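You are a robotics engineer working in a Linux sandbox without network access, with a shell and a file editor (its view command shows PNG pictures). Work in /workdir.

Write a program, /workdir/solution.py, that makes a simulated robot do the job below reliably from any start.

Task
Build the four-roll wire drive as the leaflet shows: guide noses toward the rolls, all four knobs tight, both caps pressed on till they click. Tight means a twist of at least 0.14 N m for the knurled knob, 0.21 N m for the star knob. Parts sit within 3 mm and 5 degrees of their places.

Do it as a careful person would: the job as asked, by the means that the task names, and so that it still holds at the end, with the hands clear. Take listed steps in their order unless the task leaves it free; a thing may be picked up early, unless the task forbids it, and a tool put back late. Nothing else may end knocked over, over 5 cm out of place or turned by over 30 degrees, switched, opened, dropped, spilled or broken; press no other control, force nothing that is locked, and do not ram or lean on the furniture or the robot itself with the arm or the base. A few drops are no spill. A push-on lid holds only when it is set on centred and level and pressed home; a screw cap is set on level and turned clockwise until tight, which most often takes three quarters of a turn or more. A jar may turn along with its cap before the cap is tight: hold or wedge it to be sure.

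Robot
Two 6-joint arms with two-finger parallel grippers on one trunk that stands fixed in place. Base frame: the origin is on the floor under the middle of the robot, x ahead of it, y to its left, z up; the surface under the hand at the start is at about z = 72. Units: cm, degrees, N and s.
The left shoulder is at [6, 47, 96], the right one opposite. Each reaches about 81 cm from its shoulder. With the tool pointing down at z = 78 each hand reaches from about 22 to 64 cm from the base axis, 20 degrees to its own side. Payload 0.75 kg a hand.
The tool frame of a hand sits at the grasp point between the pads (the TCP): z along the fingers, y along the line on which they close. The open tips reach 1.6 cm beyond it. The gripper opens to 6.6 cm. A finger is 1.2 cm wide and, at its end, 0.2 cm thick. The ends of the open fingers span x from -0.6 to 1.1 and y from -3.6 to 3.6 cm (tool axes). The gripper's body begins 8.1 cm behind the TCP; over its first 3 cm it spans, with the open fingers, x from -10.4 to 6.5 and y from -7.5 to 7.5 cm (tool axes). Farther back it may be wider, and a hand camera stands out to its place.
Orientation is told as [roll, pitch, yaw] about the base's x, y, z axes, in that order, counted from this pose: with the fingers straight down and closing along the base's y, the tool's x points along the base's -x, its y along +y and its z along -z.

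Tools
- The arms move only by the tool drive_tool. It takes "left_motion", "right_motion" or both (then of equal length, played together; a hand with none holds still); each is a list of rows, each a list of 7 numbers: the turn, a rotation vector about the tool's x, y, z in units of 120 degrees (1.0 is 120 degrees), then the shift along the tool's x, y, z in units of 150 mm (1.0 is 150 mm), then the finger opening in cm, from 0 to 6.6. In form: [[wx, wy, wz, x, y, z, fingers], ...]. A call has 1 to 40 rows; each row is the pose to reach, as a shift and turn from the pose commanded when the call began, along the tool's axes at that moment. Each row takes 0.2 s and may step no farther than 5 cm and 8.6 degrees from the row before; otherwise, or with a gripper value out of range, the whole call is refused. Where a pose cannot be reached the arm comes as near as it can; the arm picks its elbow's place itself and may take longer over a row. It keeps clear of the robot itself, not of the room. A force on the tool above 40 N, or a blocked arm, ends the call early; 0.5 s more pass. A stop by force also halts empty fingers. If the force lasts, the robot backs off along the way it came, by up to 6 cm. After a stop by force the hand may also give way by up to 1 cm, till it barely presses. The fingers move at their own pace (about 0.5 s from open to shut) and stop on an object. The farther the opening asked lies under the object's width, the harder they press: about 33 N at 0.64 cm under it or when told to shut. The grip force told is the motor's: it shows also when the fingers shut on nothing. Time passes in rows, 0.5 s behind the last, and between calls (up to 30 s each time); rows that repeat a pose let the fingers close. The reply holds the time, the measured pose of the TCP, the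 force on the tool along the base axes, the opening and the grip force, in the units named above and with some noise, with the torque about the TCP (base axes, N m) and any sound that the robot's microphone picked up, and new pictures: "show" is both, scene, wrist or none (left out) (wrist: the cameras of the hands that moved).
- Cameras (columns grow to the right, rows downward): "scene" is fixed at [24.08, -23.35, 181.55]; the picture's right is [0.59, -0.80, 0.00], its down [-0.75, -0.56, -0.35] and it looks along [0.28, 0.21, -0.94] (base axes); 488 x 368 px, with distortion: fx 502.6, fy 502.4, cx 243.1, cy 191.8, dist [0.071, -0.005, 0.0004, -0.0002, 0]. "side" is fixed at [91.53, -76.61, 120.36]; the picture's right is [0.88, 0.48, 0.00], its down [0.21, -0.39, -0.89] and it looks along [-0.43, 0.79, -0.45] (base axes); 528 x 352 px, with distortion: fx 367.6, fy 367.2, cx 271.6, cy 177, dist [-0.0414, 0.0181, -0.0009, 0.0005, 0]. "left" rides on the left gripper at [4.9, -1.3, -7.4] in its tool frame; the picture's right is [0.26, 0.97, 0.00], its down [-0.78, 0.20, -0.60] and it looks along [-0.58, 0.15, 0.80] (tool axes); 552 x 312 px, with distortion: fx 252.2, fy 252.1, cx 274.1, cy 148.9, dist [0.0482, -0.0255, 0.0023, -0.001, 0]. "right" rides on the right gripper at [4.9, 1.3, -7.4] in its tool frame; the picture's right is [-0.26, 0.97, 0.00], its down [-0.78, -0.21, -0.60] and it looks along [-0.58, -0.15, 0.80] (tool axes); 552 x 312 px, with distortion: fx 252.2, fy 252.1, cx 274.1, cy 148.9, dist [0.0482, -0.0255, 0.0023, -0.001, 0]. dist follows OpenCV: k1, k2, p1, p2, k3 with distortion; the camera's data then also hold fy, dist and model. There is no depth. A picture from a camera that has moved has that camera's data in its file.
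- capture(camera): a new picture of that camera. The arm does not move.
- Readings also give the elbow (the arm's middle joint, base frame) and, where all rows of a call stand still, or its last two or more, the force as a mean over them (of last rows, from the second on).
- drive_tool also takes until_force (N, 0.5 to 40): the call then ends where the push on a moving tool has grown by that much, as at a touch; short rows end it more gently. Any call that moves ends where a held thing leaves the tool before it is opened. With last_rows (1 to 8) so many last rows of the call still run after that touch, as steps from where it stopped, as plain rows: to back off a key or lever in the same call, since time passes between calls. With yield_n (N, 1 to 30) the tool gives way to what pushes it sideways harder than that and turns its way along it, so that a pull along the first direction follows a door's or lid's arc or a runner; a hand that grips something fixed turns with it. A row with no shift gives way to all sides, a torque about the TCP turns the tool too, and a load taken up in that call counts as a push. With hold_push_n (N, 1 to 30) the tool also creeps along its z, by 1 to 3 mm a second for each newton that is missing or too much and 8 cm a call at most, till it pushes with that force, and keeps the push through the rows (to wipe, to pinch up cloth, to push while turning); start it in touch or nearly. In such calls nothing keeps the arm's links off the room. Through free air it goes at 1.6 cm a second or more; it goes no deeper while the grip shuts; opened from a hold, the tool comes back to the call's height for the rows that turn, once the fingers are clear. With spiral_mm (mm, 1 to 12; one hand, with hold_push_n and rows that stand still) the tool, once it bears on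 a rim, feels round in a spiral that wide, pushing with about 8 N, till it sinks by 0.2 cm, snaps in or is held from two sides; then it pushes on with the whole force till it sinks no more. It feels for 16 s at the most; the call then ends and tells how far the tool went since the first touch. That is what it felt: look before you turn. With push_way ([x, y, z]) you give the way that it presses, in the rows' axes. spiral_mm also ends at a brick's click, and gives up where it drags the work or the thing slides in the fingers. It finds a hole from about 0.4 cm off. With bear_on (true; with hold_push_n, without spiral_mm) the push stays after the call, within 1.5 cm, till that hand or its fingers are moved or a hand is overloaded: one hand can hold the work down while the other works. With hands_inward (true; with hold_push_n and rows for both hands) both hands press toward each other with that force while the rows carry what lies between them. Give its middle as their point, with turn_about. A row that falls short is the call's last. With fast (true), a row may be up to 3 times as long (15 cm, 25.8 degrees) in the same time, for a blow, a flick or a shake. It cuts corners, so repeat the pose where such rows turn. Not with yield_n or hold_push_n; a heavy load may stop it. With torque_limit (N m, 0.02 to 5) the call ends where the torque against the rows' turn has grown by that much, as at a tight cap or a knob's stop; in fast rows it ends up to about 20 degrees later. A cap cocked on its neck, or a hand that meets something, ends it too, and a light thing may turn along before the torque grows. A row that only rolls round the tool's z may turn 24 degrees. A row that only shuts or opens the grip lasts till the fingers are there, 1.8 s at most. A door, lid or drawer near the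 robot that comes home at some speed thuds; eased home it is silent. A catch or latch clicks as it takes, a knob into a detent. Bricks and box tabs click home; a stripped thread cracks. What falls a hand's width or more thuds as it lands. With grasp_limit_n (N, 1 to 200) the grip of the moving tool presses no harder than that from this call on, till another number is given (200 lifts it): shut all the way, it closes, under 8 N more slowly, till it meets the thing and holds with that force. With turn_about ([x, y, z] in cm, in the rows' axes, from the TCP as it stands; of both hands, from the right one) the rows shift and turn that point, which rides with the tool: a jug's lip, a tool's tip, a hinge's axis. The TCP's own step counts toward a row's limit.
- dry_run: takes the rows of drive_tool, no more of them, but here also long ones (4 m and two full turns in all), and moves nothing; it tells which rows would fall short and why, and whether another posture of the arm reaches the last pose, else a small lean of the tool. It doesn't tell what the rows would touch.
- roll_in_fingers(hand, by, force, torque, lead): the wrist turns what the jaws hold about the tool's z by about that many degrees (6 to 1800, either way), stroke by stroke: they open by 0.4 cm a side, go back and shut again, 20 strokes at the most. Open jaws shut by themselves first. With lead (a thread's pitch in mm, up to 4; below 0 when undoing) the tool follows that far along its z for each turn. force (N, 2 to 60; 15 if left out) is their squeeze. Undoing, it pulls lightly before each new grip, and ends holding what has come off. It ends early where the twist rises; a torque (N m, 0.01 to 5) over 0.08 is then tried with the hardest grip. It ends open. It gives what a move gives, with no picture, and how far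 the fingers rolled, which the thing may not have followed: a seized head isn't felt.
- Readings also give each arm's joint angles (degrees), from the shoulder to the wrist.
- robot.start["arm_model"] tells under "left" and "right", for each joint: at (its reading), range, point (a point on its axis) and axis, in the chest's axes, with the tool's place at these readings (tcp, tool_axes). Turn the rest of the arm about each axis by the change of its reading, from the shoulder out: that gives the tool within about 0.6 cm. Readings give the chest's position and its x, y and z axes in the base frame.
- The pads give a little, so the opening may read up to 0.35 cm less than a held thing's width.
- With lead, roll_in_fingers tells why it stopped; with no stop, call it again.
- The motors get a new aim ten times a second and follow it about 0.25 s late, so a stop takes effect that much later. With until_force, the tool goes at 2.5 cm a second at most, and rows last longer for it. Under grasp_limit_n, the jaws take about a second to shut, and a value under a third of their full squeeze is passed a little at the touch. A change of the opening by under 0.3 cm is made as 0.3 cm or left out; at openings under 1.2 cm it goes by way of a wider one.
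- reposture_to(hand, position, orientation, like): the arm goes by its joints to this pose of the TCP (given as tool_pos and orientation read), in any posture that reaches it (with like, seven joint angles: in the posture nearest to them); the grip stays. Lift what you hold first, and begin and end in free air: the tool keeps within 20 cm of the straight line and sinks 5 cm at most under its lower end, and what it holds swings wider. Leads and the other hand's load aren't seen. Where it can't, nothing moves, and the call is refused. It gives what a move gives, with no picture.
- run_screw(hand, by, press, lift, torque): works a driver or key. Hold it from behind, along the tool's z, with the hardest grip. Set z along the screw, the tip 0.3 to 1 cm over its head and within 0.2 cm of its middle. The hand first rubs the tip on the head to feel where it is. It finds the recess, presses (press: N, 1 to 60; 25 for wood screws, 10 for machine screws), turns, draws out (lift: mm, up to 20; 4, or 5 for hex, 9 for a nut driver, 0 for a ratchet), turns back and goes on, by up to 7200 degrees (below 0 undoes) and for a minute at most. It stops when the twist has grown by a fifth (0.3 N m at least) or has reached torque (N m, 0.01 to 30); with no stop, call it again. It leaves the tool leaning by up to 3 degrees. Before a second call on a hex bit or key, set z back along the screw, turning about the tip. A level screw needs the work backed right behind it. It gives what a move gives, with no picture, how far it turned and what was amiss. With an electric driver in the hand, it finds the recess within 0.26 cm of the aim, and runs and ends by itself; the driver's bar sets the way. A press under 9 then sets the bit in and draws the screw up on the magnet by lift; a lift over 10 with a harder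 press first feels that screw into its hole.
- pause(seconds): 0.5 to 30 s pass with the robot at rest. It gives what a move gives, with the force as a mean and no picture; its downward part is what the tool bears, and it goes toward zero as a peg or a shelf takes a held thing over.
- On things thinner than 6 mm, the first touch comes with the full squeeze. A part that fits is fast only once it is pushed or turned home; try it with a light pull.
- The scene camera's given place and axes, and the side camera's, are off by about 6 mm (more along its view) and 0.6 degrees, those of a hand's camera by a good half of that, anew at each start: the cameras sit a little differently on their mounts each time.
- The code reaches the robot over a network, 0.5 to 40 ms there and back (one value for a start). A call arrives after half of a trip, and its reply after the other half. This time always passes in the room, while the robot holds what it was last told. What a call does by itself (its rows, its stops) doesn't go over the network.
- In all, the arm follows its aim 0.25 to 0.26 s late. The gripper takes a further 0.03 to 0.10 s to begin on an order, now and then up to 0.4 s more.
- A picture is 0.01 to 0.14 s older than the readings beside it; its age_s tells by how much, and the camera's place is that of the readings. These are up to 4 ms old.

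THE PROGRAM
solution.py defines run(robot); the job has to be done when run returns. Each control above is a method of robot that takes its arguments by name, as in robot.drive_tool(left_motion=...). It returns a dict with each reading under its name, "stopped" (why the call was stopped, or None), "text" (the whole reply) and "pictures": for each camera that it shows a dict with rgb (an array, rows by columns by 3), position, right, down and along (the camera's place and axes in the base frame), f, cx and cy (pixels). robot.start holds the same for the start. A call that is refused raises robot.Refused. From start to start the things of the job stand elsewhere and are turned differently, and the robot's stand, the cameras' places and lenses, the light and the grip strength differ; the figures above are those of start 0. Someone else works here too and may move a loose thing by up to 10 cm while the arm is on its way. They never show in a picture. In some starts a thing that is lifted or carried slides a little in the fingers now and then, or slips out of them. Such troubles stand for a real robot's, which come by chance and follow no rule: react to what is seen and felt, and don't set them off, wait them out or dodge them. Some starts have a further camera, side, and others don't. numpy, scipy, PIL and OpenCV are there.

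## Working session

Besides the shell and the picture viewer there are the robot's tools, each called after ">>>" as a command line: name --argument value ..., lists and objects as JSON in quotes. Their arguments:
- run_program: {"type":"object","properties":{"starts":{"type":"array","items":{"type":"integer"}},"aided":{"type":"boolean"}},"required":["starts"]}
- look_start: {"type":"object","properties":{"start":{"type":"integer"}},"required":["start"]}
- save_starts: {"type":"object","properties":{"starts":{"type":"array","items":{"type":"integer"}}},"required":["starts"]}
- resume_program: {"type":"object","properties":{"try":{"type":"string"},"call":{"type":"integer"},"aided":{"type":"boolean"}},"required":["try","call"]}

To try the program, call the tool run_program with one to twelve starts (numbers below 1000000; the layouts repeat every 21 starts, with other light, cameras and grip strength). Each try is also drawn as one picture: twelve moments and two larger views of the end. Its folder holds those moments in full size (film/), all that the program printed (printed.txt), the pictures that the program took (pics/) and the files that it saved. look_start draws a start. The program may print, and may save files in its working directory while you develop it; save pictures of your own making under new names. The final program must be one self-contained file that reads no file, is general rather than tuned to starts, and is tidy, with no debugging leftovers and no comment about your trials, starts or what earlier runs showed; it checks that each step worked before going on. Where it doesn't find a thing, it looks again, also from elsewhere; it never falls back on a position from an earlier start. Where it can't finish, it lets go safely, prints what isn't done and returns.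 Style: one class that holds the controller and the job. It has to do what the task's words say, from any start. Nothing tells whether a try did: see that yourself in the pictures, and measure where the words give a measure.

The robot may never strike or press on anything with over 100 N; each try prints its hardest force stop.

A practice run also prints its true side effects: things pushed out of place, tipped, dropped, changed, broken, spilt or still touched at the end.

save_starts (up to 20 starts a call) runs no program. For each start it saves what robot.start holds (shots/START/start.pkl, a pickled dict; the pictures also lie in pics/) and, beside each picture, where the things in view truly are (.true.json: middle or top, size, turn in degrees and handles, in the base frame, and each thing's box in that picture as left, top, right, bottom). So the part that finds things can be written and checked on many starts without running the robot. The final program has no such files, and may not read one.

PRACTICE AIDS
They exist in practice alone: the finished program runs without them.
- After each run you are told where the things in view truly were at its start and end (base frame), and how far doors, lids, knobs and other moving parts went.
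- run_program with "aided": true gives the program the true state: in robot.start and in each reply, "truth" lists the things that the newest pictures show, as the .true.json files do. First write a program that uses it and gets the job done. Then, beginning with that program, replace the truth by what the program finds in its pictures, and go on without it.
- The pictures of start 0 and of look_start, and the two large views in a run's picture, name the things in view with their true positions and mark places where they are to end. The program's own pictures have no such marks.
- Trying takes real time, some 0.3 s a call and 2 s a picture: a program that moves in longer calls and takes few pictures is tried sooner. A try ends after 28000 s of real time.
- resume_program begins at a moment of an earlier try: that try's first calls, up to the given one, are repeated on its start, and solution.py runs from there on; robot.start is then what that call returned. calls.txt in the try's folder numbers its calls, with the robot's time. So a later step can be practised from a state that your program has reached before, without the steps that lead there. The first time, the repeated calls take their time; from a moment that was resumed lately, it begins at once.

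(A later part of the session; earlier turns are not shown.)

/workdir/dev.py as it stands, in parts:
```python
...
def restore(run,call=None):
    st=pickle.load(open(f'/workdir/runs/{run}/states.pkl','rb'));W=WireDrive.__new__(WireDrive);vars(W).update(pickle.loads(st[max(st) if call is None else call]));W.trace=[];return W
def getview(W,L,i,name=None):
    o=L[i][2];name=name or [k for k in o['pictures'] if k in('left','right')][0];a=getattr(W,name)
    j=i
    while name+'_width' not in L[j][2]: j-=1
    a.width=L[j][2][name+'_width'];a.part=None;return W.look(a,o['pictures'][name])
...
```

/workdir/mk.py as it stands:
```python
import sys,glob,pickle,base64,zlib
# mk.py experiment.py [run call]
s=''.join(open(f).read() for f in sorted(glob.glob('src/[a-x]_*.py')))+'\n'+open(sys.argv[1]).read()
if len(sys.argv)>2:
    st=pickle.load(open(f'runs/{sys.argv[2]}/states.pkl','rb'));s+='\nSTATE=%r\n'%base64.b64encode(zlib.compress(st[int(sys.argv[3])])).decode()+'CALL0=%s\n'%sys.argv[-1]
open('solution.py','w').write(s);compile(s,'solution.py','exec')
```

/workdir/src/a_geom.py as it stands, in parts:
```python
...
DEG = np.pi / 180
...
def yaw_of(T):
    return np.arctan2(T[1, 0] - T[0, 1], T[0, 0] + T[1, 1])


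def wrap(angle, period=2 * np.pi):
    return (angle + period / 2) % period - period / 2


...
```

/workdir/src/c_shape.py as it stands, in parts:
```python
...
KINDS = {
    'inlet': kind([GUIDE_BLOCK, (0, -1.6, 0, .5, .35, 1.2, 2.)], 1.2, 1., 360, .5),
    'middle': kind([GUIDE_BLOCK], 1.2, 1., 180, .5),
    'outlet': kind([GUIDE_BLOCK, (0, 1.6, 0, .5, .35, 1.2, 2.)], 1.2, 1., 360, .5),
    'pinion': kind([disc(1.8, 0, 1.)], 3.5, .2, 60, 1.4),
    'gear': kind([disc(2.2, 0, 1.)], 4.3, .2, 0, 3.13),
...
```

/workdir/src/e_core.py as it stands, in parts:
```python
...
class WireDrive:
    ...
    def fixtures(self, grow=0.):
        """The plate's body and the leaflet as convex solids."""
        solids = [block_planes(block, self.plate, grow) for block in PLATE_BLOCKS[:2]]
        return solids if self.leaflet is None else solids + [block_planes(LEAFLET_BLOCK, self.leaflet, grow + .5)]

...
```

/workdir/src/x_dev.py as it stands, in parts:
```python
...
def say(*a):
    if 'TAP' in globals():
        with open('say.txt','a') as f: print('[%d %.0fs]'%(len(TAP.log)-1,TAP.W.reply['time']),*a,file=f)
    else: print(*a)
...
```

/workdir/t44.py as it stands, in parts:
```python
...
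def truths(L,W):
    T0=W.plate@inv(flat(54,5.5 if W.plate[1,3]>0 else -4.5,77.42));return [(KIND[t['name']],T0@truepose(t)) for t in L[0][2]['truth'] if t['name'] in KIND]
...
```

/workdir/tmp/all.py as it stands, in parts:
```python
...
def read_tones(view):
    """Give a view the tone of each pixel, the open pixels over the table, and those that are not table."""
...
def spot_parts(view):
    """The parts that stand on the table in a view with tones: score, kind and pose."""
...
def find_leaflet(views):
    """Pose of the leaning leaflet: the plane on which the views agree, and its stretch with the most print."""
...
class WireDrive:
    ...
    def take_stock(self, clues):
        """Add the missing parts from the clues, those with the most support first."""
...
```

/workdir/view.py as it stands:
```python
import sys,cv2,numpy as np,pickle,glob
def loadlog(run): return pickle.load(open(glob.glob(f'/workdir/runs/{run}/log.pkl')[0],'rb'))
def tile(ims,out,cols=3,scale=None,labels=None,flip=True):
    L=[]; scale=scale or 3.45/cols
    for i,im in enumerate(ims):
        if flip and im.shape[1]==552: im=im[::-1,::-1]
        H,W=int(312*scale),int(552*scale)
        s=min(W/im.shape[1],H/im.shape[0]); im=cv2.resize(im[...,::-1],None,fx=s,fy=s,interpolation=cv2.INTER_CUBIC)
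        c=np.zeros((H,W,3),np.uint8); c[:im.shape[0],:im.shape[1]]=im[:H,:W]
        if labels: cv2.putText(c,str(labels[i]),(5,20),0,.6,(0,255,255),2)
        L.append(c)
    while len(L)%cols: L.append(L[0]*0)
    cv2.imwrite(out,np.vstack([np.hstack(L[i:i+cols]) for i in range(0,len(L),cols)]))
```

```bash
cd /workdir; python - <<'E'
from dev import *
from t44 import truths
for d in sorted(glob.glob('runs/019_*')):
    run=d[5:];L=loadlog(run);W=restore(run);W.parts=[];P=truths(L,W);t0=time.time();W.leaflet=None
    V=[getview(W,L,i) for i,l in enumerate(L) if i and l[0]=='drive_tool' and l[2].get('pictures') and l[3]['note']=='cal'];W.leaflet=find_leaflet(V);clues=[]
    for i,l in enumerate(L):
        if i and l[0]=='drive_tool' and l[2].get('pictures') and l[3]['note']=='survey':
            v=getview(W,L,i);v.blockers+=W.fixtures();read_tones(v);clues+=spot_parts(v)
    W.take_stock([]);W.take_stock(clues);out=[]
    for p in W.parts:
        k,T=min(P,key=lambda e:np.linalg.norm(e[1][:2,3]-p.T[:2,3]));e=np.linalg.norm(T[:2,3]-p.T[:2,3]);a=wrap(yaw_of(p.T)-yaw_of(T),KINDS[k].period)/DEG if KINDS[k].period>2 else 0
        if k!=p.kind or e>.5 or abs(a)>5 or p.support<.6: out.append('%s %.2f e%.1f a%.0f'%(p.kind,p.support,e,a))
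    print(run,len(W.parts),'%.1fs'%(time.time()-t0),out)
E
```

```text
leaflet (np.float64(0.24856187560979054), 73, -2) [73.12  3.50]
019_start14 15 4.6s ['cap 2.78 e7.1 a0', 'star 1.06 e8.0 a-5']
leaflet (np.float64(0.2347466113812783), 70, 10) [69.13  4.92]
019_start18 16 4.3s ['star 1.15 e7.2 a16']
leaflet (np.float64(0.22743740651537395), 68.5, -2) [ 67.99 -14.49]
019_start19 18 4.4s ['cap 2.54 e6.7 a0', 'star 1.14 e12.6 a0', 'pinion 0.56 e0.2 a0', 'inlet 0.56 e0.1 a-1']
leaflet (np.float64(0.20715701584430302), 69, 1.5) [69.03 -1.00]
019_start27 18 5.1s ['cap 2.58 e11.1 a0', 'star 0.46 e9.5 a0']
leaflet (np.float64(0.24577130377292636), 69, 1.5) [69.12 -4.50]
019_start3 18 4.2s ['cap 1.44 e7.2 a9', 'star 1.25 e11.7 a0', 'middle 0.50 e0.1 a-0']
leaflet (np.float64(0.2182409445152563), 69.5, -3.5) [69.77  4.49]
019_start30 17 4.4s ['cap 3.07 e4.5 a7', 'star 1.76 e6.5 a0', 'inlet 0.54 e0.2 a1', 'arm 0.47 e0.4 a4']
leaflet (np.float64(0.27018457388176637), 72, 5) [72.44 -4.98]
019_start33 18 4.4s ['cap 1.57 e7.0 a0', 'star 1.13 e8.4 a0', 'pinion 0.27 e0.1 a0', 'inlet 0.25 e0.1 a0']
```

```bash
cd /workdir; python mk.py full.py
```

```text
(no output)
```

>>> run_program --starts '[5]' --aided true

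```text
start 5: the program ran to its end; ended at 3441 s after 1155 calls; force stops 1, the hardest at 40 N; side effects: none; picture: runs/020_start5/film.png
truly, at the start (base frame, cm): motor pinion middle [39.7, 0.8, 72.5], turned -80.0 degrees; inlet wire guide middle [53.4, 18.0, 73.3], turned -125.0 degrees; middle wire guide middle [52.4, 24.9, 73.3], turned -96.0 degrees; outlet wire guide middle [64.0, 27.6, 73.3], turned -108.0 degrees; drive gear middle [49.3, 11.6, 72.5], turned -76.0 degrees; drive roll middle [41.3, 10.2, 72.6], turned -79.0 degrees; pressure arm middle [46.0, -18.9, 73.5], turned -65.0 degrees; pressure roll middle [44.8, -31.9, 72.6], turned -73.0 degrees; drive gear middle [63.8, 11.9, 72.5], turned -109.0 degrees; drive roll middle [45.2, 20.2, 72.6], turned -84.0 degrees; pressure arm middle [57.6, -21.0, 73.5], turned -79.0 degrees; pressure roll middle [53.0, -27.2, 72.6], turned -104.0 degrees; knurled knob middle [59.6, 19.1, 72.7], turned -123.0 degrees; star knob middle [66.5, -25.3, 73.0], turned -92.0 degrees; axle cap middle [51.6, -39.9, 72.7], turned -92.0 degrees; knurled knob middle [69.2, 32.1, 72.7], turned -76.0 degrees
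truly, at the end (base frame, cm): motor pinion middle [50.2, -4.5, 78.0], turned -150.0 degrees; inlet wire guide middle [54.0, 2.9, 78.8], turned -91.0 degrees; middle wire guide middle [54.0, -4.5, 78.8], turned -90.0 degrees; outlet wire guide middle [54.0, -11.8, 78.8], turned -90.0 degrees; drive gear middle [52.0, -0.9, 78.0], turned -47.0 degrees; drive roll middle [51.9, -0.9, 79.1], turned 44.0 degrees; pressure arm middle [59.5, -8.1, 79.0], turned -89.0 degrees; pressure roll middle [56.1, -8.2, 79.1], turned 159.0 degrees; drive gear middle [52.0, -8.1, 78.0], turned 165.0 degrees; drive roll middle [52.0, -8.1, 79.1], turned -162.0 degrees; pressure arm middle [59.5, -0.9, 79.0], turned -91.0 degrees; pressure roll middle [56.0, -0.9, 79.1], turned 0.0 degrees; knurled knob middle [52.0, -0.9, 80.5], turned -138.0 degrees; star knob middle [62.8, -8.1, 79.5], turned -122.0 degrees; axle cap middle [56.0, -0.8, 80.5], turned 172.0 degrees; knurled knob middle [52.0, -8.1, 80.5], turned -75.0 degrees
inlet guide: it did not go onto its place
axle cap: it did not go onto its place
axle cap: it did not go onto its place
right hand: it slipped out of the fingers
axle cap: it is nowhere to be seen
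axle cap: it is nowhere to be seen
axle cap: it is nowhere to be seen
axle cap: it is nowhere to be seen
axle cap: it is nowhere to be seen
axle cap: it is nowhere to be seen
axle cap: it is nowhere to be seen
Not done: axle cap
== mark 1155 end t 3440.7
```

```bash
cd /workdir
grep -E "DONE|SETBACK|STOPPED|HEARD|plan |strokes|thread|seated|confirm|leaflet" runs/020_start5/say.txt | cut -c1-190 | head -150
```

```text
[16 60s] leaflet (np.float64(0.25313496335464364), 71, -1.5) [70.84 -6.00]
[41 157s] plan inlet left  0.91 0.95
[57 187s] seated? [-0.01  0.12  0.36 -3.96  0.45  0.01] [('inlet w', [54.0, 2.9, 78.9], -90.0, 3)]
[62 195s] SETBACK inlet it did not go onto its place
[69 209s] plan inlet left  0.67 0.67
[85 254s] seated? [  0.11  -0.59   0.41 -13.17   0.85  -0.60] [('inlet w', [54.1, 2.8, 78.8], -90.0, 2)]
[95 268s] seated? [  0.01  -0.37  -0.30 -16.42  -0.29  -0.36] [('inlet w', [54.0, 2.9, 78.9], -90.0, 4)]
[105 283s] seated? [-0.08  0.09 -0.02 -4.36  0.57 -0.03] [('inlet w', [54.0, 2.9, 78.8], -90.0, 2)]
[109 287s] confirm 0.36 86 [0.23 0.02 0.39 0.14 0.15 5.01] [('inlet w', [54.2, 2.8, 78.9], -90.0, 14)]
[109 287s] DONE inlet 286.8
[111 299s] plan middle left relay 1.00 1.09
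[124 334s] plan middle right  1.00 1.00
[135 357s] STOPPED stopped in row 2 (right hand): it sank and bears again, or is held from two sides; the commanded pose is now the measured one []
[138 367s] seated? [-0.03  0.35  0.31  9.71  0.41 -0.02] [('middle ', [54.0, -4.5, 78.8], -90.0, 2)]
[147 379s] STOPPED stopped in row 2 (right hand): it sank and bears again, or is held from two sides; the commanded pose is now the measured one []
[150 390s] seated? [ 0.02 -0.14  0.45  7.60 -0.52  0.08] [('middle ', [54.0, -4.5, 78.8], -90.0, 3)]
[159 399s] STOPPED stopped in row 2 (right hand): it sank and bears again, or is held from two sides; the commanded pose is now the measured one []
[162 412s] seated? [-0.01  0.12  0.14  3.62  0.40  0.65] [('middle ', [54.0, -4.5, 78.8], -90.0, 2)]
[166 416s] confirm 0.45 94 [ 0.05  0.00  0.36 -0.01 -0.09 -0.48] [('middle ', [54.0, -4.5, 78.8], -90.0, 0)]
[166 416s] DONE middle 415.6
[168 431s] plan outlet left relay 0.88 0.88
[181 466s] plan outlet right  1.06 1.06
[195 495s] STOPPED stopped in row 2 (right hand): it sank and bears again, or is held from two sides; the commanded pose is now the measured one []
[198 503s] seated? [ 0.02 -0.02  0.07 -0.86  0.33  0.41] [('outlet ', [54.0, -11.8, 78.8], -90.0, 1)]
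[202 508s] confirm 0.79 110 [ 0.06 -0.03  0.00 -0.42  0.28 -0.25] [('outlet ', [54.0, -11.8, 78.8], -90.0, 0)]
[202 508s] DONE outlet 507.6
[204 519s] plan pinion right  1.09 1.09
[221 549s] seated? [ -0.12  -0.21  -0.36 -14.44   9.33  -2.09] [('motor p', [50.2, -4.5, 78.0], -150.0, 1), ('middle ', [54.0, -4.5, 78.8], -90.0, 0)]
[225 553s] confirm 0.67 104 [-0.00  0.02  0.00 -0.17 -0.21 -1.72] [('motor p', [50.2, -4.5, 78.0], -150.0, 0), ('middle ', [54.0, -4.5, 78.8], -90.0, 0)]
[225 553s] DONE pinion 552.6
[227 563s] plan gear left  0.68 0.68
[250 600s] seated? [ 0.03 -0.04  0.03 -0.88 -0.14  0.68] [('motor p', [50.2, -4.5, 78.0], -150.0, 0), ('inlet w', [54.2, 2.8, 78.9], -90.0, 14), ('middle ', [54.0, -4.5, 78.8], -90.0, 0), ('
[254 604s] confirm 0.74 88 [ 0.06 -0.01  0.00  0.21 -0.77  3.24] [('motor p', [50.2, -4.5, 78.0], -150.0, 0), ('inlet w', [54.2, 2.8, 78.9], -90.0, 14), ('middle ', [54.0, -4.5, 78.8], -90.0
[254 604s] DONE gear 603.6
[256 615s] plan gear left relay 0.88 0.97
[274 660s] plan gear right  1.09 1.09
[289 687s] STOPPED stopped in row 2 (right hand): it sank and bears again, or is held from two sides; the commanded pose is now the measured one []
[292 696s] seated? [-0.01 -0.07  0.03 -0.17  1.78  0.92] [('motor p', [50.2, -4.5, 78.0], -150.0, 0), ('middle ', [54.0, -4.5, 78.8], -90.0, 0), ('outlet ', [54.0, -11.8, 78.8], -90.0, 0), (
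[296 699s] confirm 0.42 89 [ 0.02 -0.01 -0.02  0.44  0.29  2.37] [('motor p', [50.2, -4.5, 78.0], -150.0, 0), ('middle ', [54.0, -4.5, 78.8], -90.0, 0), ('outlet ', [54.0, -11.8, 78.8], -90.
[296 699s] DONE gear 699.4
[298 713s] plan drive left  1.03 1.03
[316 744s] seated? [-0.03 -0.06  0.04  0.18 -0.10 -0.35] [('drive r', [52.0, -0.9, 79.2], 2.0, 0)]
[320 748s] confirm 0.71 167 [ 0.02 -0.02 -0.04 -0.17 -0.27 13.79] [('drive r', [52.0, -0.9, 79.1], 2.0, 0)]
[320 748s] DONE drive 748.4
[323 762s] plan drive left  0.35 0.35
[341 797s] seated? [-0.01  0.05 -0.01 -0.16  0.08  0.39] [('drive r', [52.0, -8.1, 79.1], 178.0, 0)]
[345 801s] confirm 0.58 166 [-0.02  0.05  0.00  0.06 -0.07 -2.20] [('drive r', [52.0, -8.1, 79.1], 178.0, 0)]
[345 801s] DONE drive 801.2
[347 812s] plan knurl left  1.05 1.05
[361 838s] seated? [-0.04 -0.01  0.71  0.27 -0.03 -1.74] [('knurled', [52.0, -0.9, 81.1], -141.0, 0)]
[364 844s] thread -20 20 rise 0.05
[368 848s] confirm 0.82 128 [-0.00 -0.00 -0.00  0.05  0.20 -0.02] [('knurled', [52.0, -0.9, 81.1], -175.0, 0)]
[368 848s] strokes right 36.0 45.33294769193066 54.0
[412 1121s] STOPPED stopped in row 5 (right hand): the torque grew by the amount asked; the commanded pose is now the measured one []
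[414 1126s] STOPPED stopped in row 3 (right hand): the torque grew by the amount asked; the commanded pose is now the measured one []
[416 1132s] DONE knurl 1131.9
[418 1143s] plan knurl left  0.93 0.93
[429 1166s] seated? [ 0.02  0.00  0.68 -0.11  0.25 -0.06] [('knurled', [52.0, -8.1, 81.1], -74.0, 0)]
[432 1173s] thread -20 20 rise 0.02
[436 1176s] confirm 0.82 128 [-0.00 -0.01 -0.01  0.01  0.04 -1.33] [('knurled', [52.0, -8.1, 81.1], -111.0, 0)]
[436 1176s] strokes right 6.0 40.466338189839675 55.0
[479 1385s] STOPPED stopped in row 8 (right hand): the torque grew by the amount asked; the commanded pose is now the measured one []
[481 1391s] STOPPED stopped in row 3 (right hand): the torque grew by the amount asked; the commanded pose is now the measured one []
[483 1397s] DONE knurl 1396.6
[484 1401s] plan arm right  0.84 0.84
[500 1428s] seated? [-0.01 -0.03  0.02 -0.24 -0.02  0.24] [('inlet w', [54.2, 2.8, 78.9], -90.0, 14), ('middle ', [54.0, -4.5, 78.8], -90.0, 0), ('drive g', [52.0, -0.9, 78.0], -47.0, 0), ('
[504 1432s] confirm 0.74 156 [ 0.03  0.04  0.01  0.34  0.10 -0.68] [('inlet w', [54.2, 2.8, 78.9], -90.0, 14), ('middle ', [54.0, -4.5, 78.8], -90.0, 0), ('drive g', [52.0, -0.9, 78.0], -47.
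[504 1432s] DONE arm 1431.5
[506 1441s] plan arm right  1.02 1.02
[524 1472s] seated? [ 0.04 -0.03 -0.00  0.27  0.12  0.58] [('middle ', [54.0, -4.5, 78.8], -90.0, 0), ('outlet ', [54.0, -11.8, 78.8], -90.0, 0), ('pressur', [59.5, -8.1, 79.0], -89.0, 1), (
[528 1476s] confirm 0.82 164 [ 0.05 -0.06 -0.01  0.20 -0.07  0.46] [('middle ', [54.0, -4.5, 78.8], -90.0, 0), ('outlet ', [54.0, -11.8, 78.8], -90.0, 0), ('pressur', [59.5, -8.1, 79.0], -89
[528 1476s] DONE arm 1475.7
[530 1486s] plan star right  0.66 0.66
[546 1521s] STOPPED stopped in row 2 (right hand): it sank and bears again, or is held from two sides; the commanded pose is now the measured one []
[549 1530s] seated? [ 0.03  0.03  0.74  0.90 -0.51 -0.39] []
[552 1536s] thread -16 12 rise 0.03
[556 1540s] confirm 0.87 215 [ 0.06 -0.07 -0.08 -0.18 -0.23 38.68] []
[556 1540s] strokes right 48.0 39.35043673865721 14.0
[648 2002s] STOPPED stopped in row 3 (right hand): the torque grew by the amount asked; the commanded pose is now the measured one []
[650 2005s] STOPPED stopped in row 3 (right hand): the torque grew by the amount asked; the commanded pose is now the measured one []
[652 2010s] DONE star 2009.8
[653 2015s] plan star right  0.97 0.97
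[669 2045s] seated? [ 0.01 -0.02  0.73  0.45  0.01 -0.35] [('star kn', [62.8, -8.1, 80.2], -100.0, 0)]
[672 2052s] thread -20 20 rise 0.02
[676 2055s] confirm 0.9 196 [ 0.07 -0.09 -0.06 -0.31 -0.17 24.26] [('star kn', [62.8, -8.1, 80.2], -135.0, 0)]
[676 2055s] strokes right 42.0 34.678085184513506 38.0
[735 2350s] STOPPED stopped in row 16 (right hand): the torque grew by the amount asked; the commanded pose is now the measured one []
[737 2360s] STOPPED stopped in row 3 (right hand): the torque grew by the amount asked; the commanded pose is now the measured one []
[739 2367s] DONE star 2366.8
[740 2375s] plan press right  0.73 0.73
[759 2411s] seated? [ 0.00 -0.05  0.02  0.05  0.27 -0.12] [('drive r', [51.9, -0.9, 79.1], 44.0, 0), ('pressur', [56.1, -0.8, 79.1], 0.0, 0)]
[763 2414s] confirm 0.73 112 [-0.06 -0.02  0.02  0.11  0.08 -0.81] [('drive r', [51.9, -0.9, 79.1], 44.0, 0), ('pressur', [56.1, -0.9, 79.1], 0.0, 0)]
[763 2414s] DONE press 2414.4
[765 2426s] plan press right  1.06 1.06
[783 2462s] STOPPED stopped in row 2 (right hand): it sank and bears again, or is held from two sides; the commanded pose is now the measured one []
[786 2468s] seated? [-0.02  0.04  0.01  0.04  0.06 -0.52] [('pressur', [56.1, -8.1, 79.1], 172.0, 0), ('drive r', [52.0, -8.1, 79.1], -162.0, 0)]
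[790 2472s] confirm 0.89 121 [-0.01  0.05  0.00  0.10 -0.16 -0.52] [('pressur', [56.1, -8.1, 79.1], 172.0, 0), ('drive r', [52.0, -8.1, 79.1], -162.0, 0)]
[790 2472s] DONE press 2471.6
[792 2485s] plan cap right  1.00 1.00
[804 2511s] STOPPED stopped in row 2 (right hand): it sank and bears again, or is held from two sides; the commanded pose is now the measured one []
[807 2516s] seated? [-0.02 -0.05  0.20 -4.73 -2.35  0.19] [('knurled', [52.0, -0.9, 80.5], -138.0, 0), ('axle ca', [56.1, -0.8, 80.6], -157.0, 6)]
[816 2528s] SETBACK cap it did not go onto its place
[821 2540s] plan cap right  1.00 1.00
[836 2570s] STOPPED stopped in row 2 (right hand): it sank and bears again, or is held from two sides; the commanded pose is now the measured one []
[839 2578s] seated? [-0.02  0.00  0.14  0.18  0.57  0.46] [('knurled', [52.0, -0.9, 80.5], -138.0, 0), ('axle ca', [56.1, -0.8, 80.6], 173.0, 1)]
[842 2580s] HEARD ['heard: snap']
[846 2584s] confirm 0.91 57 [ 0.00 -0.06  0.04  0.03 -0.05 -0.52] [('knurled', [52.0, -0.9, 80.5], -138.0, 0), ('axle ca', [56.0, -0.8, 80.5], 172.0, 0)]
[846 2584s] DONE cap 2583.6
[848 2594s] plan cap right  1.07 1.07
[861 2618s] seated? [-0.03 -0.04  0.17 -3.10  8.98 -0.34] [('knurled', [52.0, -8.1, 80.5], -73.0, 0)]
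[866 2622s] HEARD ['heard: snap']
[872 2628s] seated? [-0.01 -0.03  0.04 -0.18  0.20 -0.34] [('knurled', [52.0, -8.1, 80.5], -73.0, 0)]
[884 2638s] seated? [ 0.00 -0.03  0.04  0.35 -0.22 -0.16] [('knurled', [52.0, -8.1, 80.5], -73.0, 0)]
[899 2653s] seated? [-0.02 -0.05  0.03 -0.11 -0.28 -0.09] [('knurled', [52.0, -8.1, 80.5], -73.0, 0)]
[911 2663s] seated? [ 0.01  0.01  0.02  0.58 -0.37 -0.24] [('knurled', [52.0, -8.1, 80.5], -73.0, 0)]
[915 2667s] SETBACK cap it did not go onto its place
[919 2674s] STOPPED stopped in row 7 (right hand): the force on the tool passed its limit at 40 N (the readings are from after the stop); the commanded pose is now the measured one []
[949 2785s] SETBACK cap it is nowhere to be seen
[982 2890s] SETBACK cap it is nowhere to be seen
[1016 3000s] SETBACK cap it is nowhere to be seen
[1050 3109s] SETBACK cap it is nowhere to be seen
[1084 3218s] SETBACK cap it is nowhere to be seen
[1118 3328s] SETBACK cap it is nowhere to be seen
[1152 3436s] SETBACK cap it is nowhere to be seen
```

View /workdir/runs/020_start5/film.png

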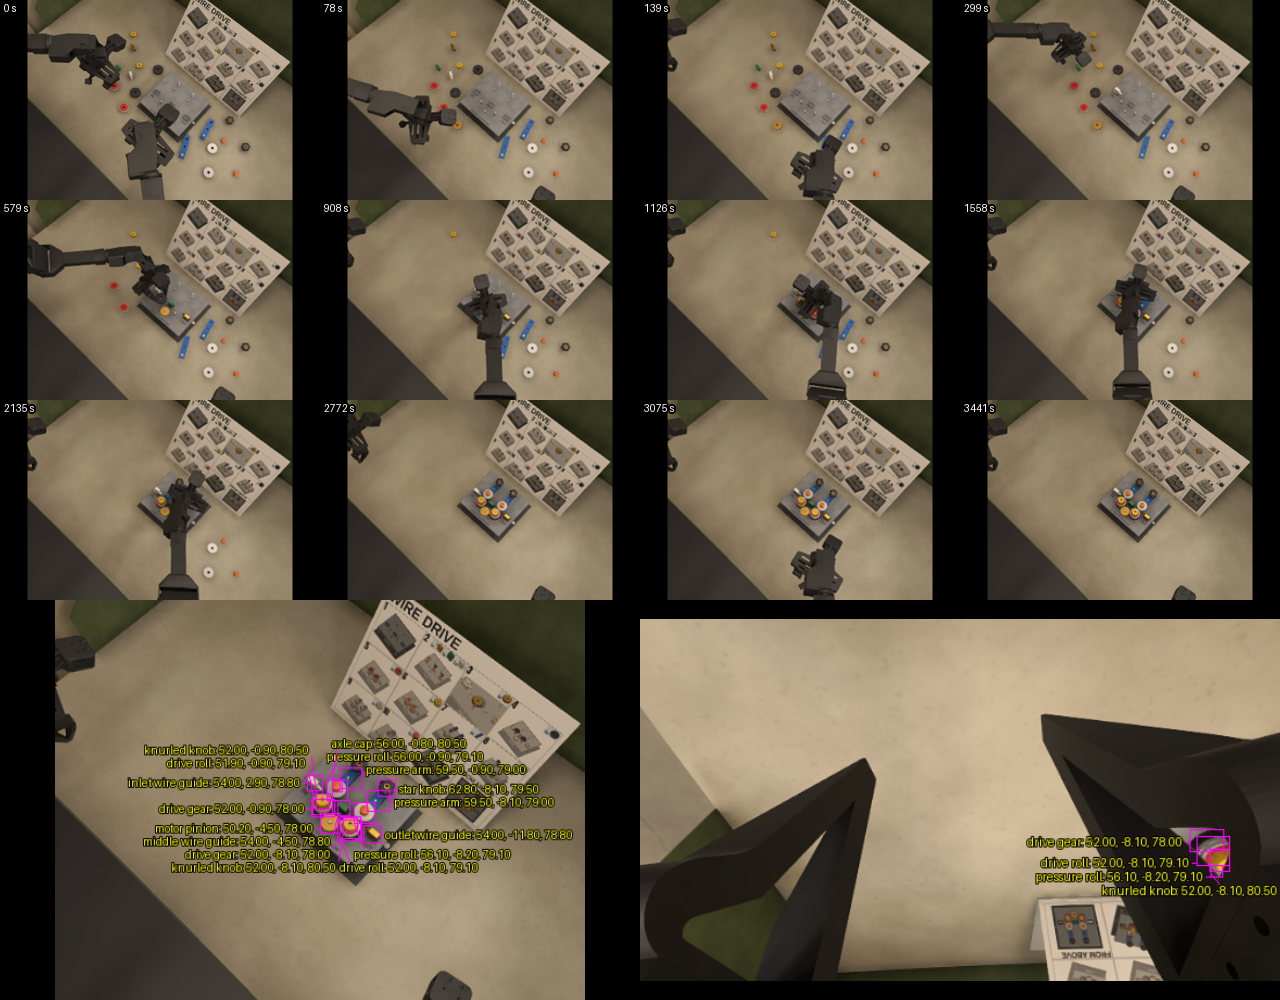

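```bash
cd /workdir; ls -la --time-style=full-iso runs/020_start5 | cut -c24-; ls runs/020_start5/pics | wc -l; ls -la --time-style=full-iso runs/020_start5/pics | sed -n '4p;5p;100p;300p;$p' | cut -c24-; for d in runs/019_*; do stat -c '%y %n' $d/log.pkl $d/film.png; done; nproc; head -5 runs/020_start5/calls.txt | cut -c1-200
```

```text
nt      4096 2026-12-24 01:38:22.110508461 +0000 .
nt      4096 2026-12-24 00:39:43.422360049 +0000 ..
nt     26954 1970-01-01 00:00:00.000000000 +0000 calls.txt
nt      4096 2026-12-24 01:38:22.030508458 +0000 film
nt   1248366 1970-01-01 00:00:00.000000000 +0000 film.png
nt 216642817 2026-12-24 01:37:05.654505237 +0000 log.pkl
nt     36864 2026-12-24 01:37:03.158861357 +0000 pics
nt       452 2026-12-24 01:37:05.312894578 +0000 printed.txt
nt     78787 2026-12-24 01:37:03.250421972 +0000 say.txt
nt     86389 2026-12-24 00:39:43.428822012 +0000 solution.py
nt  19260050 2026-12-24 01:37:05.682505238 +0000 states.pkl
800
t    273 1970-01-01 00:00:00.000000000 +0000 000_left.json
t 257268 1970-01-01 00:00:00.000000000 +0000 000_left.png
t    276 1970-01-01 00:00:00.000000000 +0000 1002_right.json
t    274 1970-01-01 00:00:00.000000000 +0000 1140_left.json
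t 234946 1970-01-01 00:00:00.000000000 +0000 999_right.png
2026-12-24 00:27:31.375525297 +0000 runs/019_start14/log.pkl
1970-01-01 00:00:00.000000000 +0000 runs/019_start14/film.png
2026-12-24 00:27:11.158328320 +0000 runs/019_start18/log.pkl
1970-01-01 00:00:00.000000000 +0000 runs/019_start18/film.png
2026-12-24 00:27:33.362329256 +0000 runs/019_start19/log.pkl
1970-01-01 00:00:00.000000000 +0000 runs/019_start19/film.png
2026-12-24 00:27:14.546328463 +0000 runs/019_start27/log.pkl
1970-01-01 00:00:00.000000000 +0000 runs/019_start27/film.png
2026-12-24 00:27:13.267130855 +0000 runs/019_start3/log.pkl
1970-01-01 00:00:00.000000000 +0000 runs/019_start3/film.png
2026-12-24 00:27:10.047646722 +0000 runs/019_start30/log.pkl
1970-01-01 00:00:00.000000000 +0000 runs/019_start30/film.png
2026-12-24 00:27:29.262329083 +0000 runs/019_start33/log.pkl
1970-01-01 00:00:00.000000000 +0000 runs/019_start33/film.png
2
1 3.6 s drive_tool
2 6.9 s drive_tool
3 7.0 s capture
4 12.3 s drive_tool
5 15.4 s drive_tool
```

```bash
cd /workdir; sed -n '/\[17 /,/\[167 /p' runs/020_start5/say.txt | grep -v "plate \|hover" | cut -c1-170 | head -120
```

```text
[17 66s] survey right [ 40.98 -23.82  91.82] 8 [1.81 1.54 1.39 1.30 1.30 1.20 0.49 0.30]
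[19 73s] survey left [40.43 23.91 92.60] 15 [1.81 1.54 1.39 1.36 1.32 1.30 1.30 1.20 1.09 0.98 0.78 0.78 0.49 0.30 0.23]
[20 76s] survey left [31.56 17.49 92.60] 16 [1.90 1.81 1.54 1.39 1.37 1.36 1.35 1.30 1.30 1.21 1.20 1.09 0.78 0.49 0.30 0.23]
[21 78s] survey left [28.95  3.73 90.62] 18 [2.15 1.90 1.81 1.75 1.66 1.58 1.54 1.37 1.36 1.21 1.20 1.17 0.98 0.78 0.78 0.49 0.41 0.23]
[22 84s] survey left [50.50 33.31 92.60] 18 [2.15 2.07 2.04 1.90 1.81 1.66 1.58 1.54 1.37 1.21 1.20 1.17 0.98 0.97 0.78 0.49 0.41 0.23]
[24 90s] survey right [ 30.97 -32.70  91.82] 18 [2.51 2.31 2.15 2.15 2.07 2.06 2.04 1.90 1.76 1.37 1.21 1.20 1.17 0.98 0.97 0.70 0.49 0.23]
[25 93s] survey right [ 50.94 -41.48  91.82] 18 [2.74 2.51 2.39 2.31 2.22 2.15 2.07 2.04 1.90 1.37 1.21 1.20 1.17 1.14 0.98 0.97 0.49 0.23]
[26 98s] survey right [ 31.07 -15.26  91.82] 18 [3.36 3.08 2.74 2.57 2.31 2.22 2.07 2.04 1.90 1.37 1.21 1.20 1.17 1.14 0.98 0.97 0.66 0.23]
[28 105s] survey left [30.53 15.40 92.60] 18 [3.36 3.08 2.74 2.71 2.57 2.48 2.31 2.22 2.07 2.05 1.99 1.65 1.47 1.20 1.14 0.98 0.66 0.23]
[29 109s] survey left [40.39 41.67 92.60] 18 [3.36 3.08 2.74 2.72 2.71 2.57 2.48 2.31 2.22 2.05 1.99 1.65 1.47 1.20 1.14 0.98 0.66 0.23]
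[30 112s] survey left [40.87 25.37 92.60] 18 [3.36 3.34 3.14 3.08 3.06 2.74 2.57 2.41 2.31 2.31 2.22 2.16 1.81 1.20 1.14 0.98 0.66 0.34]
[31 116s] survey left [26.04 -0.79 90.62] 18 [4.03 3.34 3.14 3.08 3.06 2.74 2.57 2.41 2.31 2.31 2.22 2.16 1.81 1.20 1.14 0.98 0.80 0.34]
[33 124s] survey right [ 41.12 -33.44  91.82] 18 [4.63 3.48 3.34 3.17 3.14 3.08 3.06 2.96 2.91 2.41 2.31 2.16 1.81 1.40 1.20 1.13 0.98 0.34]
[34 129s] survey right [26.74  1.02 90.00] 18 [4.63 3.68 3.67 3.48 3.17 3.08 3.08 3.06 3.01 2.98 2.96 2.16 1.81 1.46 1.40 1.20 1.13 0.34]
[35 135s] survey right [ 40.92 -41.23  91.82] 18 [4.63 4.13 3.68 3.67 3.17 3.08 3.08 3.06 3.01 2.98 2.96 2.16 1.81 1.71 1.46 1.20 1.13 0.34]
[36 138s] survey right [ 31.02 -24.02  91.82] 18 [5.48 4.13 3.91 3.75 3.68 3.67 3.67 3.56 3.06 3.01 2.98 2.16 1.95 1.81 1.46 1.22 1.20 0.34]
[38 144s] survey left [30.41 32.78 92.60] 18 [5.48 4.17 4.13 3.91 3.75 3.67 3.67 3.56 3.45 3.06 2.98 2.56 2.19 1.95 1.46 1.22 1.20 0.34]
[39 147s] survey left [50.38 41.54 92.60] 18 [5.48 4.21 4.17 4.13 3.91 3.75 3.67 3.56 3.45 3.06 2.98 2.56 2.19 1.95 1.46 1.22 1.20 0.34]
[40 151s] survey left [41.19 16.96 92.60] 18 [5.48 4.87 4.21 4.13 4.06 3.96 3.91 3.75 3.72 3.67 3.56 2.56 2.19 1.95 1.78 1.22 1.20 0.54]
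[41 157s] first 0.8 48 0.29 [ 0.13 -0.03 -0.08  0.29  0.10  1.39]
[41 157s] plan inlet left  0.91 0.95
[42 160s] second 0.8 88 [-0.00  0.11  0.17  0.51 -0.04  0.65]
[44 164s] down miss [0.10 0.01 0.07]
[45 165s] width 1.09 32.9 [ 0.18 -0.03  0.05]
[45 165s] seat merit 0.98
[48 176s] hold 0.67 71 [ 0.01 -0.08 -0.07  0.10 -0.17  0.48] [ 1.19 -0.05  2.71]
[48 176s] wide 0.76 67 [ 0.02 -0.03  0.03  2.86  0.05  0.22]
[53 184s]   h 0.11 [-0.01  0.11  0.38 -0.11  0.04  0.12] [-2.8, 2.5, 1.5]
[54 185s]   h -0.12 [-0.02  0.10  0.16 -0.20  0.22  0.22] [-5.8, 3.8, 3.8]
[55 187s]   h -0.30 [ 0.07  0.03  0.14 -0.40  0.32  0.15] [-8.9, 6.6, 8.4]
[57 187s] hold 0.62 69 [ 0.04  0.02  0.13  2.27 -0.38 -0.02] [ 1.16 -0.04  2.51]
[57 187s] wide 0.68 69 [ 0.00  0.06  0.27 -3.50  0.07 -0.07]
[57 187s] seated? [-0.01  0.12  0.36 -3.96  0.45  0.01] [('inlet w', [54.0, 2.9, 78.9], -90.0, 3)]
[61 189s] hold 0.54 71 [ 0.08 -0.17 -0.27  0.95 -0.68 -0.41] [ 1.13 -0.01  2.73]
[61 189s] wide 0.65 76 [  0.06  -0.30  -0.13 -12.69  -0.37  -0.07]
[61 189s] seat merit -1.68
[62 195s] SETBACK inlet it did not go onto its place
[62 195s] seat merit 1.00
[64 202s]   h 0.77 [-0.09  0.18  0.57  0.33  0.09  0.02] [-1.0, 0.8, 1.9]
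[65 203s]   h 0.07 [-0.08  0.22  0.15  0.33  0.08  0.13] [-0.9, 3.0, 2.3]
[66 204s]   h -0.35 [-0.09  0.13  0.13  0.13  0.10  0.14] [-3.3, 7.4, 9.1]
[69 209s] first 0.8 48 0.28 [-0.01  0.66  0.08 -0.24 -0.01  1.13]
[69 209s] plan inlet left  0.67 0.67
[70 212s] second 0.64 90 [ 0.01 -0.07 -0.01  0.68 -0.43 -0.97]
[72 216s] down miss [ 0.11  0.17 -0.02]
[73 217s] width 1.09 32.7 [ 0.02  0.16 -0.01]
[73 217s] seat merit 0.70
[76 227s] hold 0.77 71 [ 0.01 -0.22 -0.18  1.78 -0.14 -0.10] [ 0.85 -0.05  2.89]
[81 236s]   h -0.03 [ 0.02  0.05  0.42 -0.06  0.04  0.14] [1.6, -1.9, 0.8]
[82 253s]   spiral [ 0.09 -0.02  0.06 -0.50  0.42 -1.06] ['the left tool went since the first touch: [0.04, -0.04, 0.0]']
[83 254s]   h -0.30 [ 0.13 -0.07  0.03 -0.99  0.63 -0.75] [-8.4, 5.9, 17.2]
[85 254s] hold 0.56 67 [-0.03 -0.15 -0.08 -4.28  0.80  0.33] [ 0.79 -0.18  3.02]
[85 254s] wide 0.67 65 [  0.13  -0.57   0.40 -12.35   0.22   0.22]
[85 254s] seated? [  0.11  -0.59   0.41 -13.17   0.85  -0.60] [('inlet w', [54.1, 2.8, 78.8], -90.0, 2)]
[88 258s] hold 0.42 71 [ 0.01  0.10 -0.05 -4.68 -0.22 -0.13] [ 0.32 -0.01  2.80]
[88 258s] wide 0.76 72 [-0.04  1.01 -0.19 16.35  0.50  0.74]
[93 268s]   h -0.30 [0.07 0.41 0.08 0.63 0.19 0.16] [-3.2, 2.3, 8.2]
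[95 268s] hold 0.61 70 [ 0.02 -0.18 -0.04 -4.54 -0.57 -0.52] [ 1.12 -0.15  2.87]
[95 268s] wide 0.7 62 [  0.05  -0.78  -0.29 -17.19  -0.52  -0.47]
[95 268s] seated? [  0.01  -0.37  -0.30 -16.42  -0.29  -0.36] [('inlet w', [54.0, 2.9, 78.9], -90.0, 4)]
[98 272s] hold 0.63 74 [ 0.06  0.32  0.20  4.33 -0.23 -0.10] [ 0.99 -0.05  3.13]
[98 272s] wide 0.73 77 [ 0.06  0.56  0.52 14.57  0.21  0.41]
[103 283s]   h -0.30 [0.02 0.35 0.02 0.32 0.38 0.10] [-6.6, 4.5, 7.6]
[105 283s] hold 0.65 71 [-0.01 -0.27 -0.01 -4.99  0.18 -0.10] [ 0.93 -0.13  2.91]
[105 283s] wide 0.65 66 [ 0.05 -0.17  0.25  4.52 -0.56 -0.21]
[105 283s] seated? [-0.08  0.09 -0.02 -4.36  0.57 -0.03] [('inlet w', [54.0, 2.9, 78.8], -90.0, 2)]
[109 287s] confirm 0.36 86 [0.23 0.02 0.39 0.14 0.15 5.01] [('inlet w', [54.2, 2.8, 78.9], -90.0, 14)]
[109 287s] DONE inlet 286.8
[111 299s] first 0.79 40 0.64 [ 0.15 -0.10 -0.09  0.18  0.11 -0.15]
[111 299s] plan middle left relay 1.00 1.09
[112 301s] second 0.79 80 [-0.01 -0.02 -0.01 -0.01  0.16 -0.34]
[116 308s] down miss [-0.02  0.20  0.02]
[117 310s] width 1.09 33.2 [-0.02  0.17 -0.01]
[117 310s] seat merit 0.99
[119 317s]   h -0.30 [ 0.20  0.52 -0.23  0.71  0.02  0.45] [-0.6, 1.3, 2.0]
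[120 318s]   h -0.73 [ 0.31  0.33 -0.29  0.29 -0.25  0.52] [-2.8, 3.2, 10.2]
[124 334s] first 0.9 40 0.69 [ 0.10 -0.21  0.22  0.12 -0.07 -1.39]
[124 334s] plan middle right  1.00 1.00
[125 336s] second 0.88 80 [-0.02 -0.05  0.09  0.17 -0.24  1.27]
[128 341s] down miss [0.01 0.06 0.03]
[129 342s] width 1.09 33.1 [ 0.05  0.14 -0.03]
[129 342s] seat merit 0.98
[132 354s] hold 0.68 59 [-0.01  0.21 -0.28 -2.05 -0.36 -0.00] [1.35 0.05 2.71]
[132 354s] wide 0.68 59 [-0.01  0.21 -0.28 -2.05 -0.36 -0.00]
[134 357s]   h 0.02 [-0.03  0.01  0.46  0.09 -0.09  0.31] [-0.5, -1.8, 2.9]
[135 357s] STOPPED stopped in row 2 (right hand): it sank and bears again, or is held from two sides; the commanded pose is now the measured one []
[135 365s]   spiral [-0.00 -0.03  0.03 -0.30  0.03 -0.04] ['the right tool went since the first touch: [0.01, -0.02, -0.39]', 'stopped in row 2 (right hand): it sank and 
[136 367s]   h -0.30 [ 0.01 -0.02  0.03  0.10 -0.01  0.05] [-2.0, -3.5, 9.4]
[138 367s] hold 0.56 60 [0.04 0.11 0.11 2.97 0.06 0.39] [1.25 0.07 2.65]
[138 367s] wide 0.63 58 [-0.03  0.36  0.28  9.66  0.34 -0.08]
[138 367s] seated? [-0.03  0.35  0.31  9.71  0.41 -0.02] [('middle ', [54.0, -4.5, 78.8], -90.0, 2)]
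[141 370s] hold 0.68 60 [ 0.12 -0.30 -0.23 -9.68 -0.20  0.41] [1.35 0.08 2.71]
[141 370s] wide 0.72 59 [  0.13  -0.31  -0.24 -10.08  -0.37   0.39]
[145 378s]   h 0.38 [ 0.02  0.05  0.59  0.18 -0.41  0.09] [2.1, 0.4, 1.5]
[146 379s]   h 0.09 [-0.04  0.08  0.48  0.18 -0.41  0.19] [-1.9, -3.8, 5.6]
[147 379s] STOPPED stopped in row 2 (right hand): it sank and bears again, or is held from two sides; the commanded pose is now the measured one []
[147 389s]   spiral [-0.00 -0.02  0.07  1.30 -0.18  0.18] ['the right tool went since the first touch: [-0.01, -0.14, -0.43]', 'stopped in row 2 (right hand): it sank and
[148 390s]   h -0.30 [-0.01 -0.03  0.08  1.38 -0.36  0.26] [-7.6, -6.0, 4.9]
[150 390s] hold 0.56 61 [ 0.07  0.04  0.02  0.43 -0.18  0.12] [1.34 0.08 2.68]
[150 390s] wide 0.65 60 [ 0.05 -0.12  0.38  6.26 -0.22 -0.31]
[150 390s] seated? [ 0.02 -0.14  0.45  7.60 -0.52  0.08] [('middle ', [54.0, -4.5, 78.8], -90.0, 3)]
[154 392s] hold 0.64 59 [ 0.08  0.18 -0.42 -6.22  0.01  0.22] [1.33 0.08 2.72]
[154 392s] wide 0.64 59 [ 0.08  0.17 -0.42 -6.27  0.01  0.22]
[157 398s]   h 0.33 [-0.00 -0.04  0.52 -0.01 -0.02 -0.17] [0.9, 0.3, 1.8]
[158 399s]   h 0.02 [-0.04  0.04  0.45  0.20  0.05 -0.12] [-5.6, -5.5, 7.8]
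[159 399s] STOPPED stopped in row 2 (right hand): it sank and bears again, or is held from two sides; the commanded pose is now the measured one []
[159 410s]   spiral [-0.04  0.01  0.04  0.35  0.54  0.60] ['the right tool went since the first touch: [0.03, -0.03, -0.4]', 'stopped in row 2 (right hand): it sank and b
[160 412s]   h -0.30 [-0.01  0.03  0.03  0.93  0.31  0.58] [-3.5, -4.4, 9.7]
[162 412s] hold 0.65 58 [ 0.00  0.08  0.11  2.72 -0.02 -0.01] [1.23 0.14 2.61]
[162 412s] wide 0.68 58 [ 0.07  0.06  0.14  2.96  0.32 -0.12]
[162 412s] seated? [-0.01  0.12  0.14  3.62  0.40  0.65] [('middle ', [54.0, -4.5, 78.8], -90.0, 2)]
[166 416s] confirm 0.45 94 [ 0.05  0.00  0.36 -0.01 -0.09 -0.48] [('middle ', [54.0, -4.5, 78.8], -90.0, 0)]
[166 416s] DONE middle 415.6
[168 431s] first 0.79 55 0.44 [ 0.31 -0.21 -0.22  0.05  0.38  0.22]
[168 431s] plan outlet left relay 0.88 0.88
[169 434s] second 0.79 110 [-0.09 -0.01  0.28  0.12 -0.32 -0.51]
[172 439s] down miss [-0.15  0.13 -0.29]
[173 440s] width 3.38 33.0 [-0.05  0.14 -0.29]
[173 440s] seat merit 1.00
[175 448s]   h 0.47 [-0.07  0.31  0.47  0.24 -0.03  0.31] [0.6, 0.0, 0.3]
```

```bash
cd /workdir; free -g | head -2; python vw.py 020_start5 47 48 56 57 84 85 108 109 131 132 137 138 -z
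```

```text
               total        used        free      shared  buff/cache   available
Mem:               3           0           3           0           0           3
```

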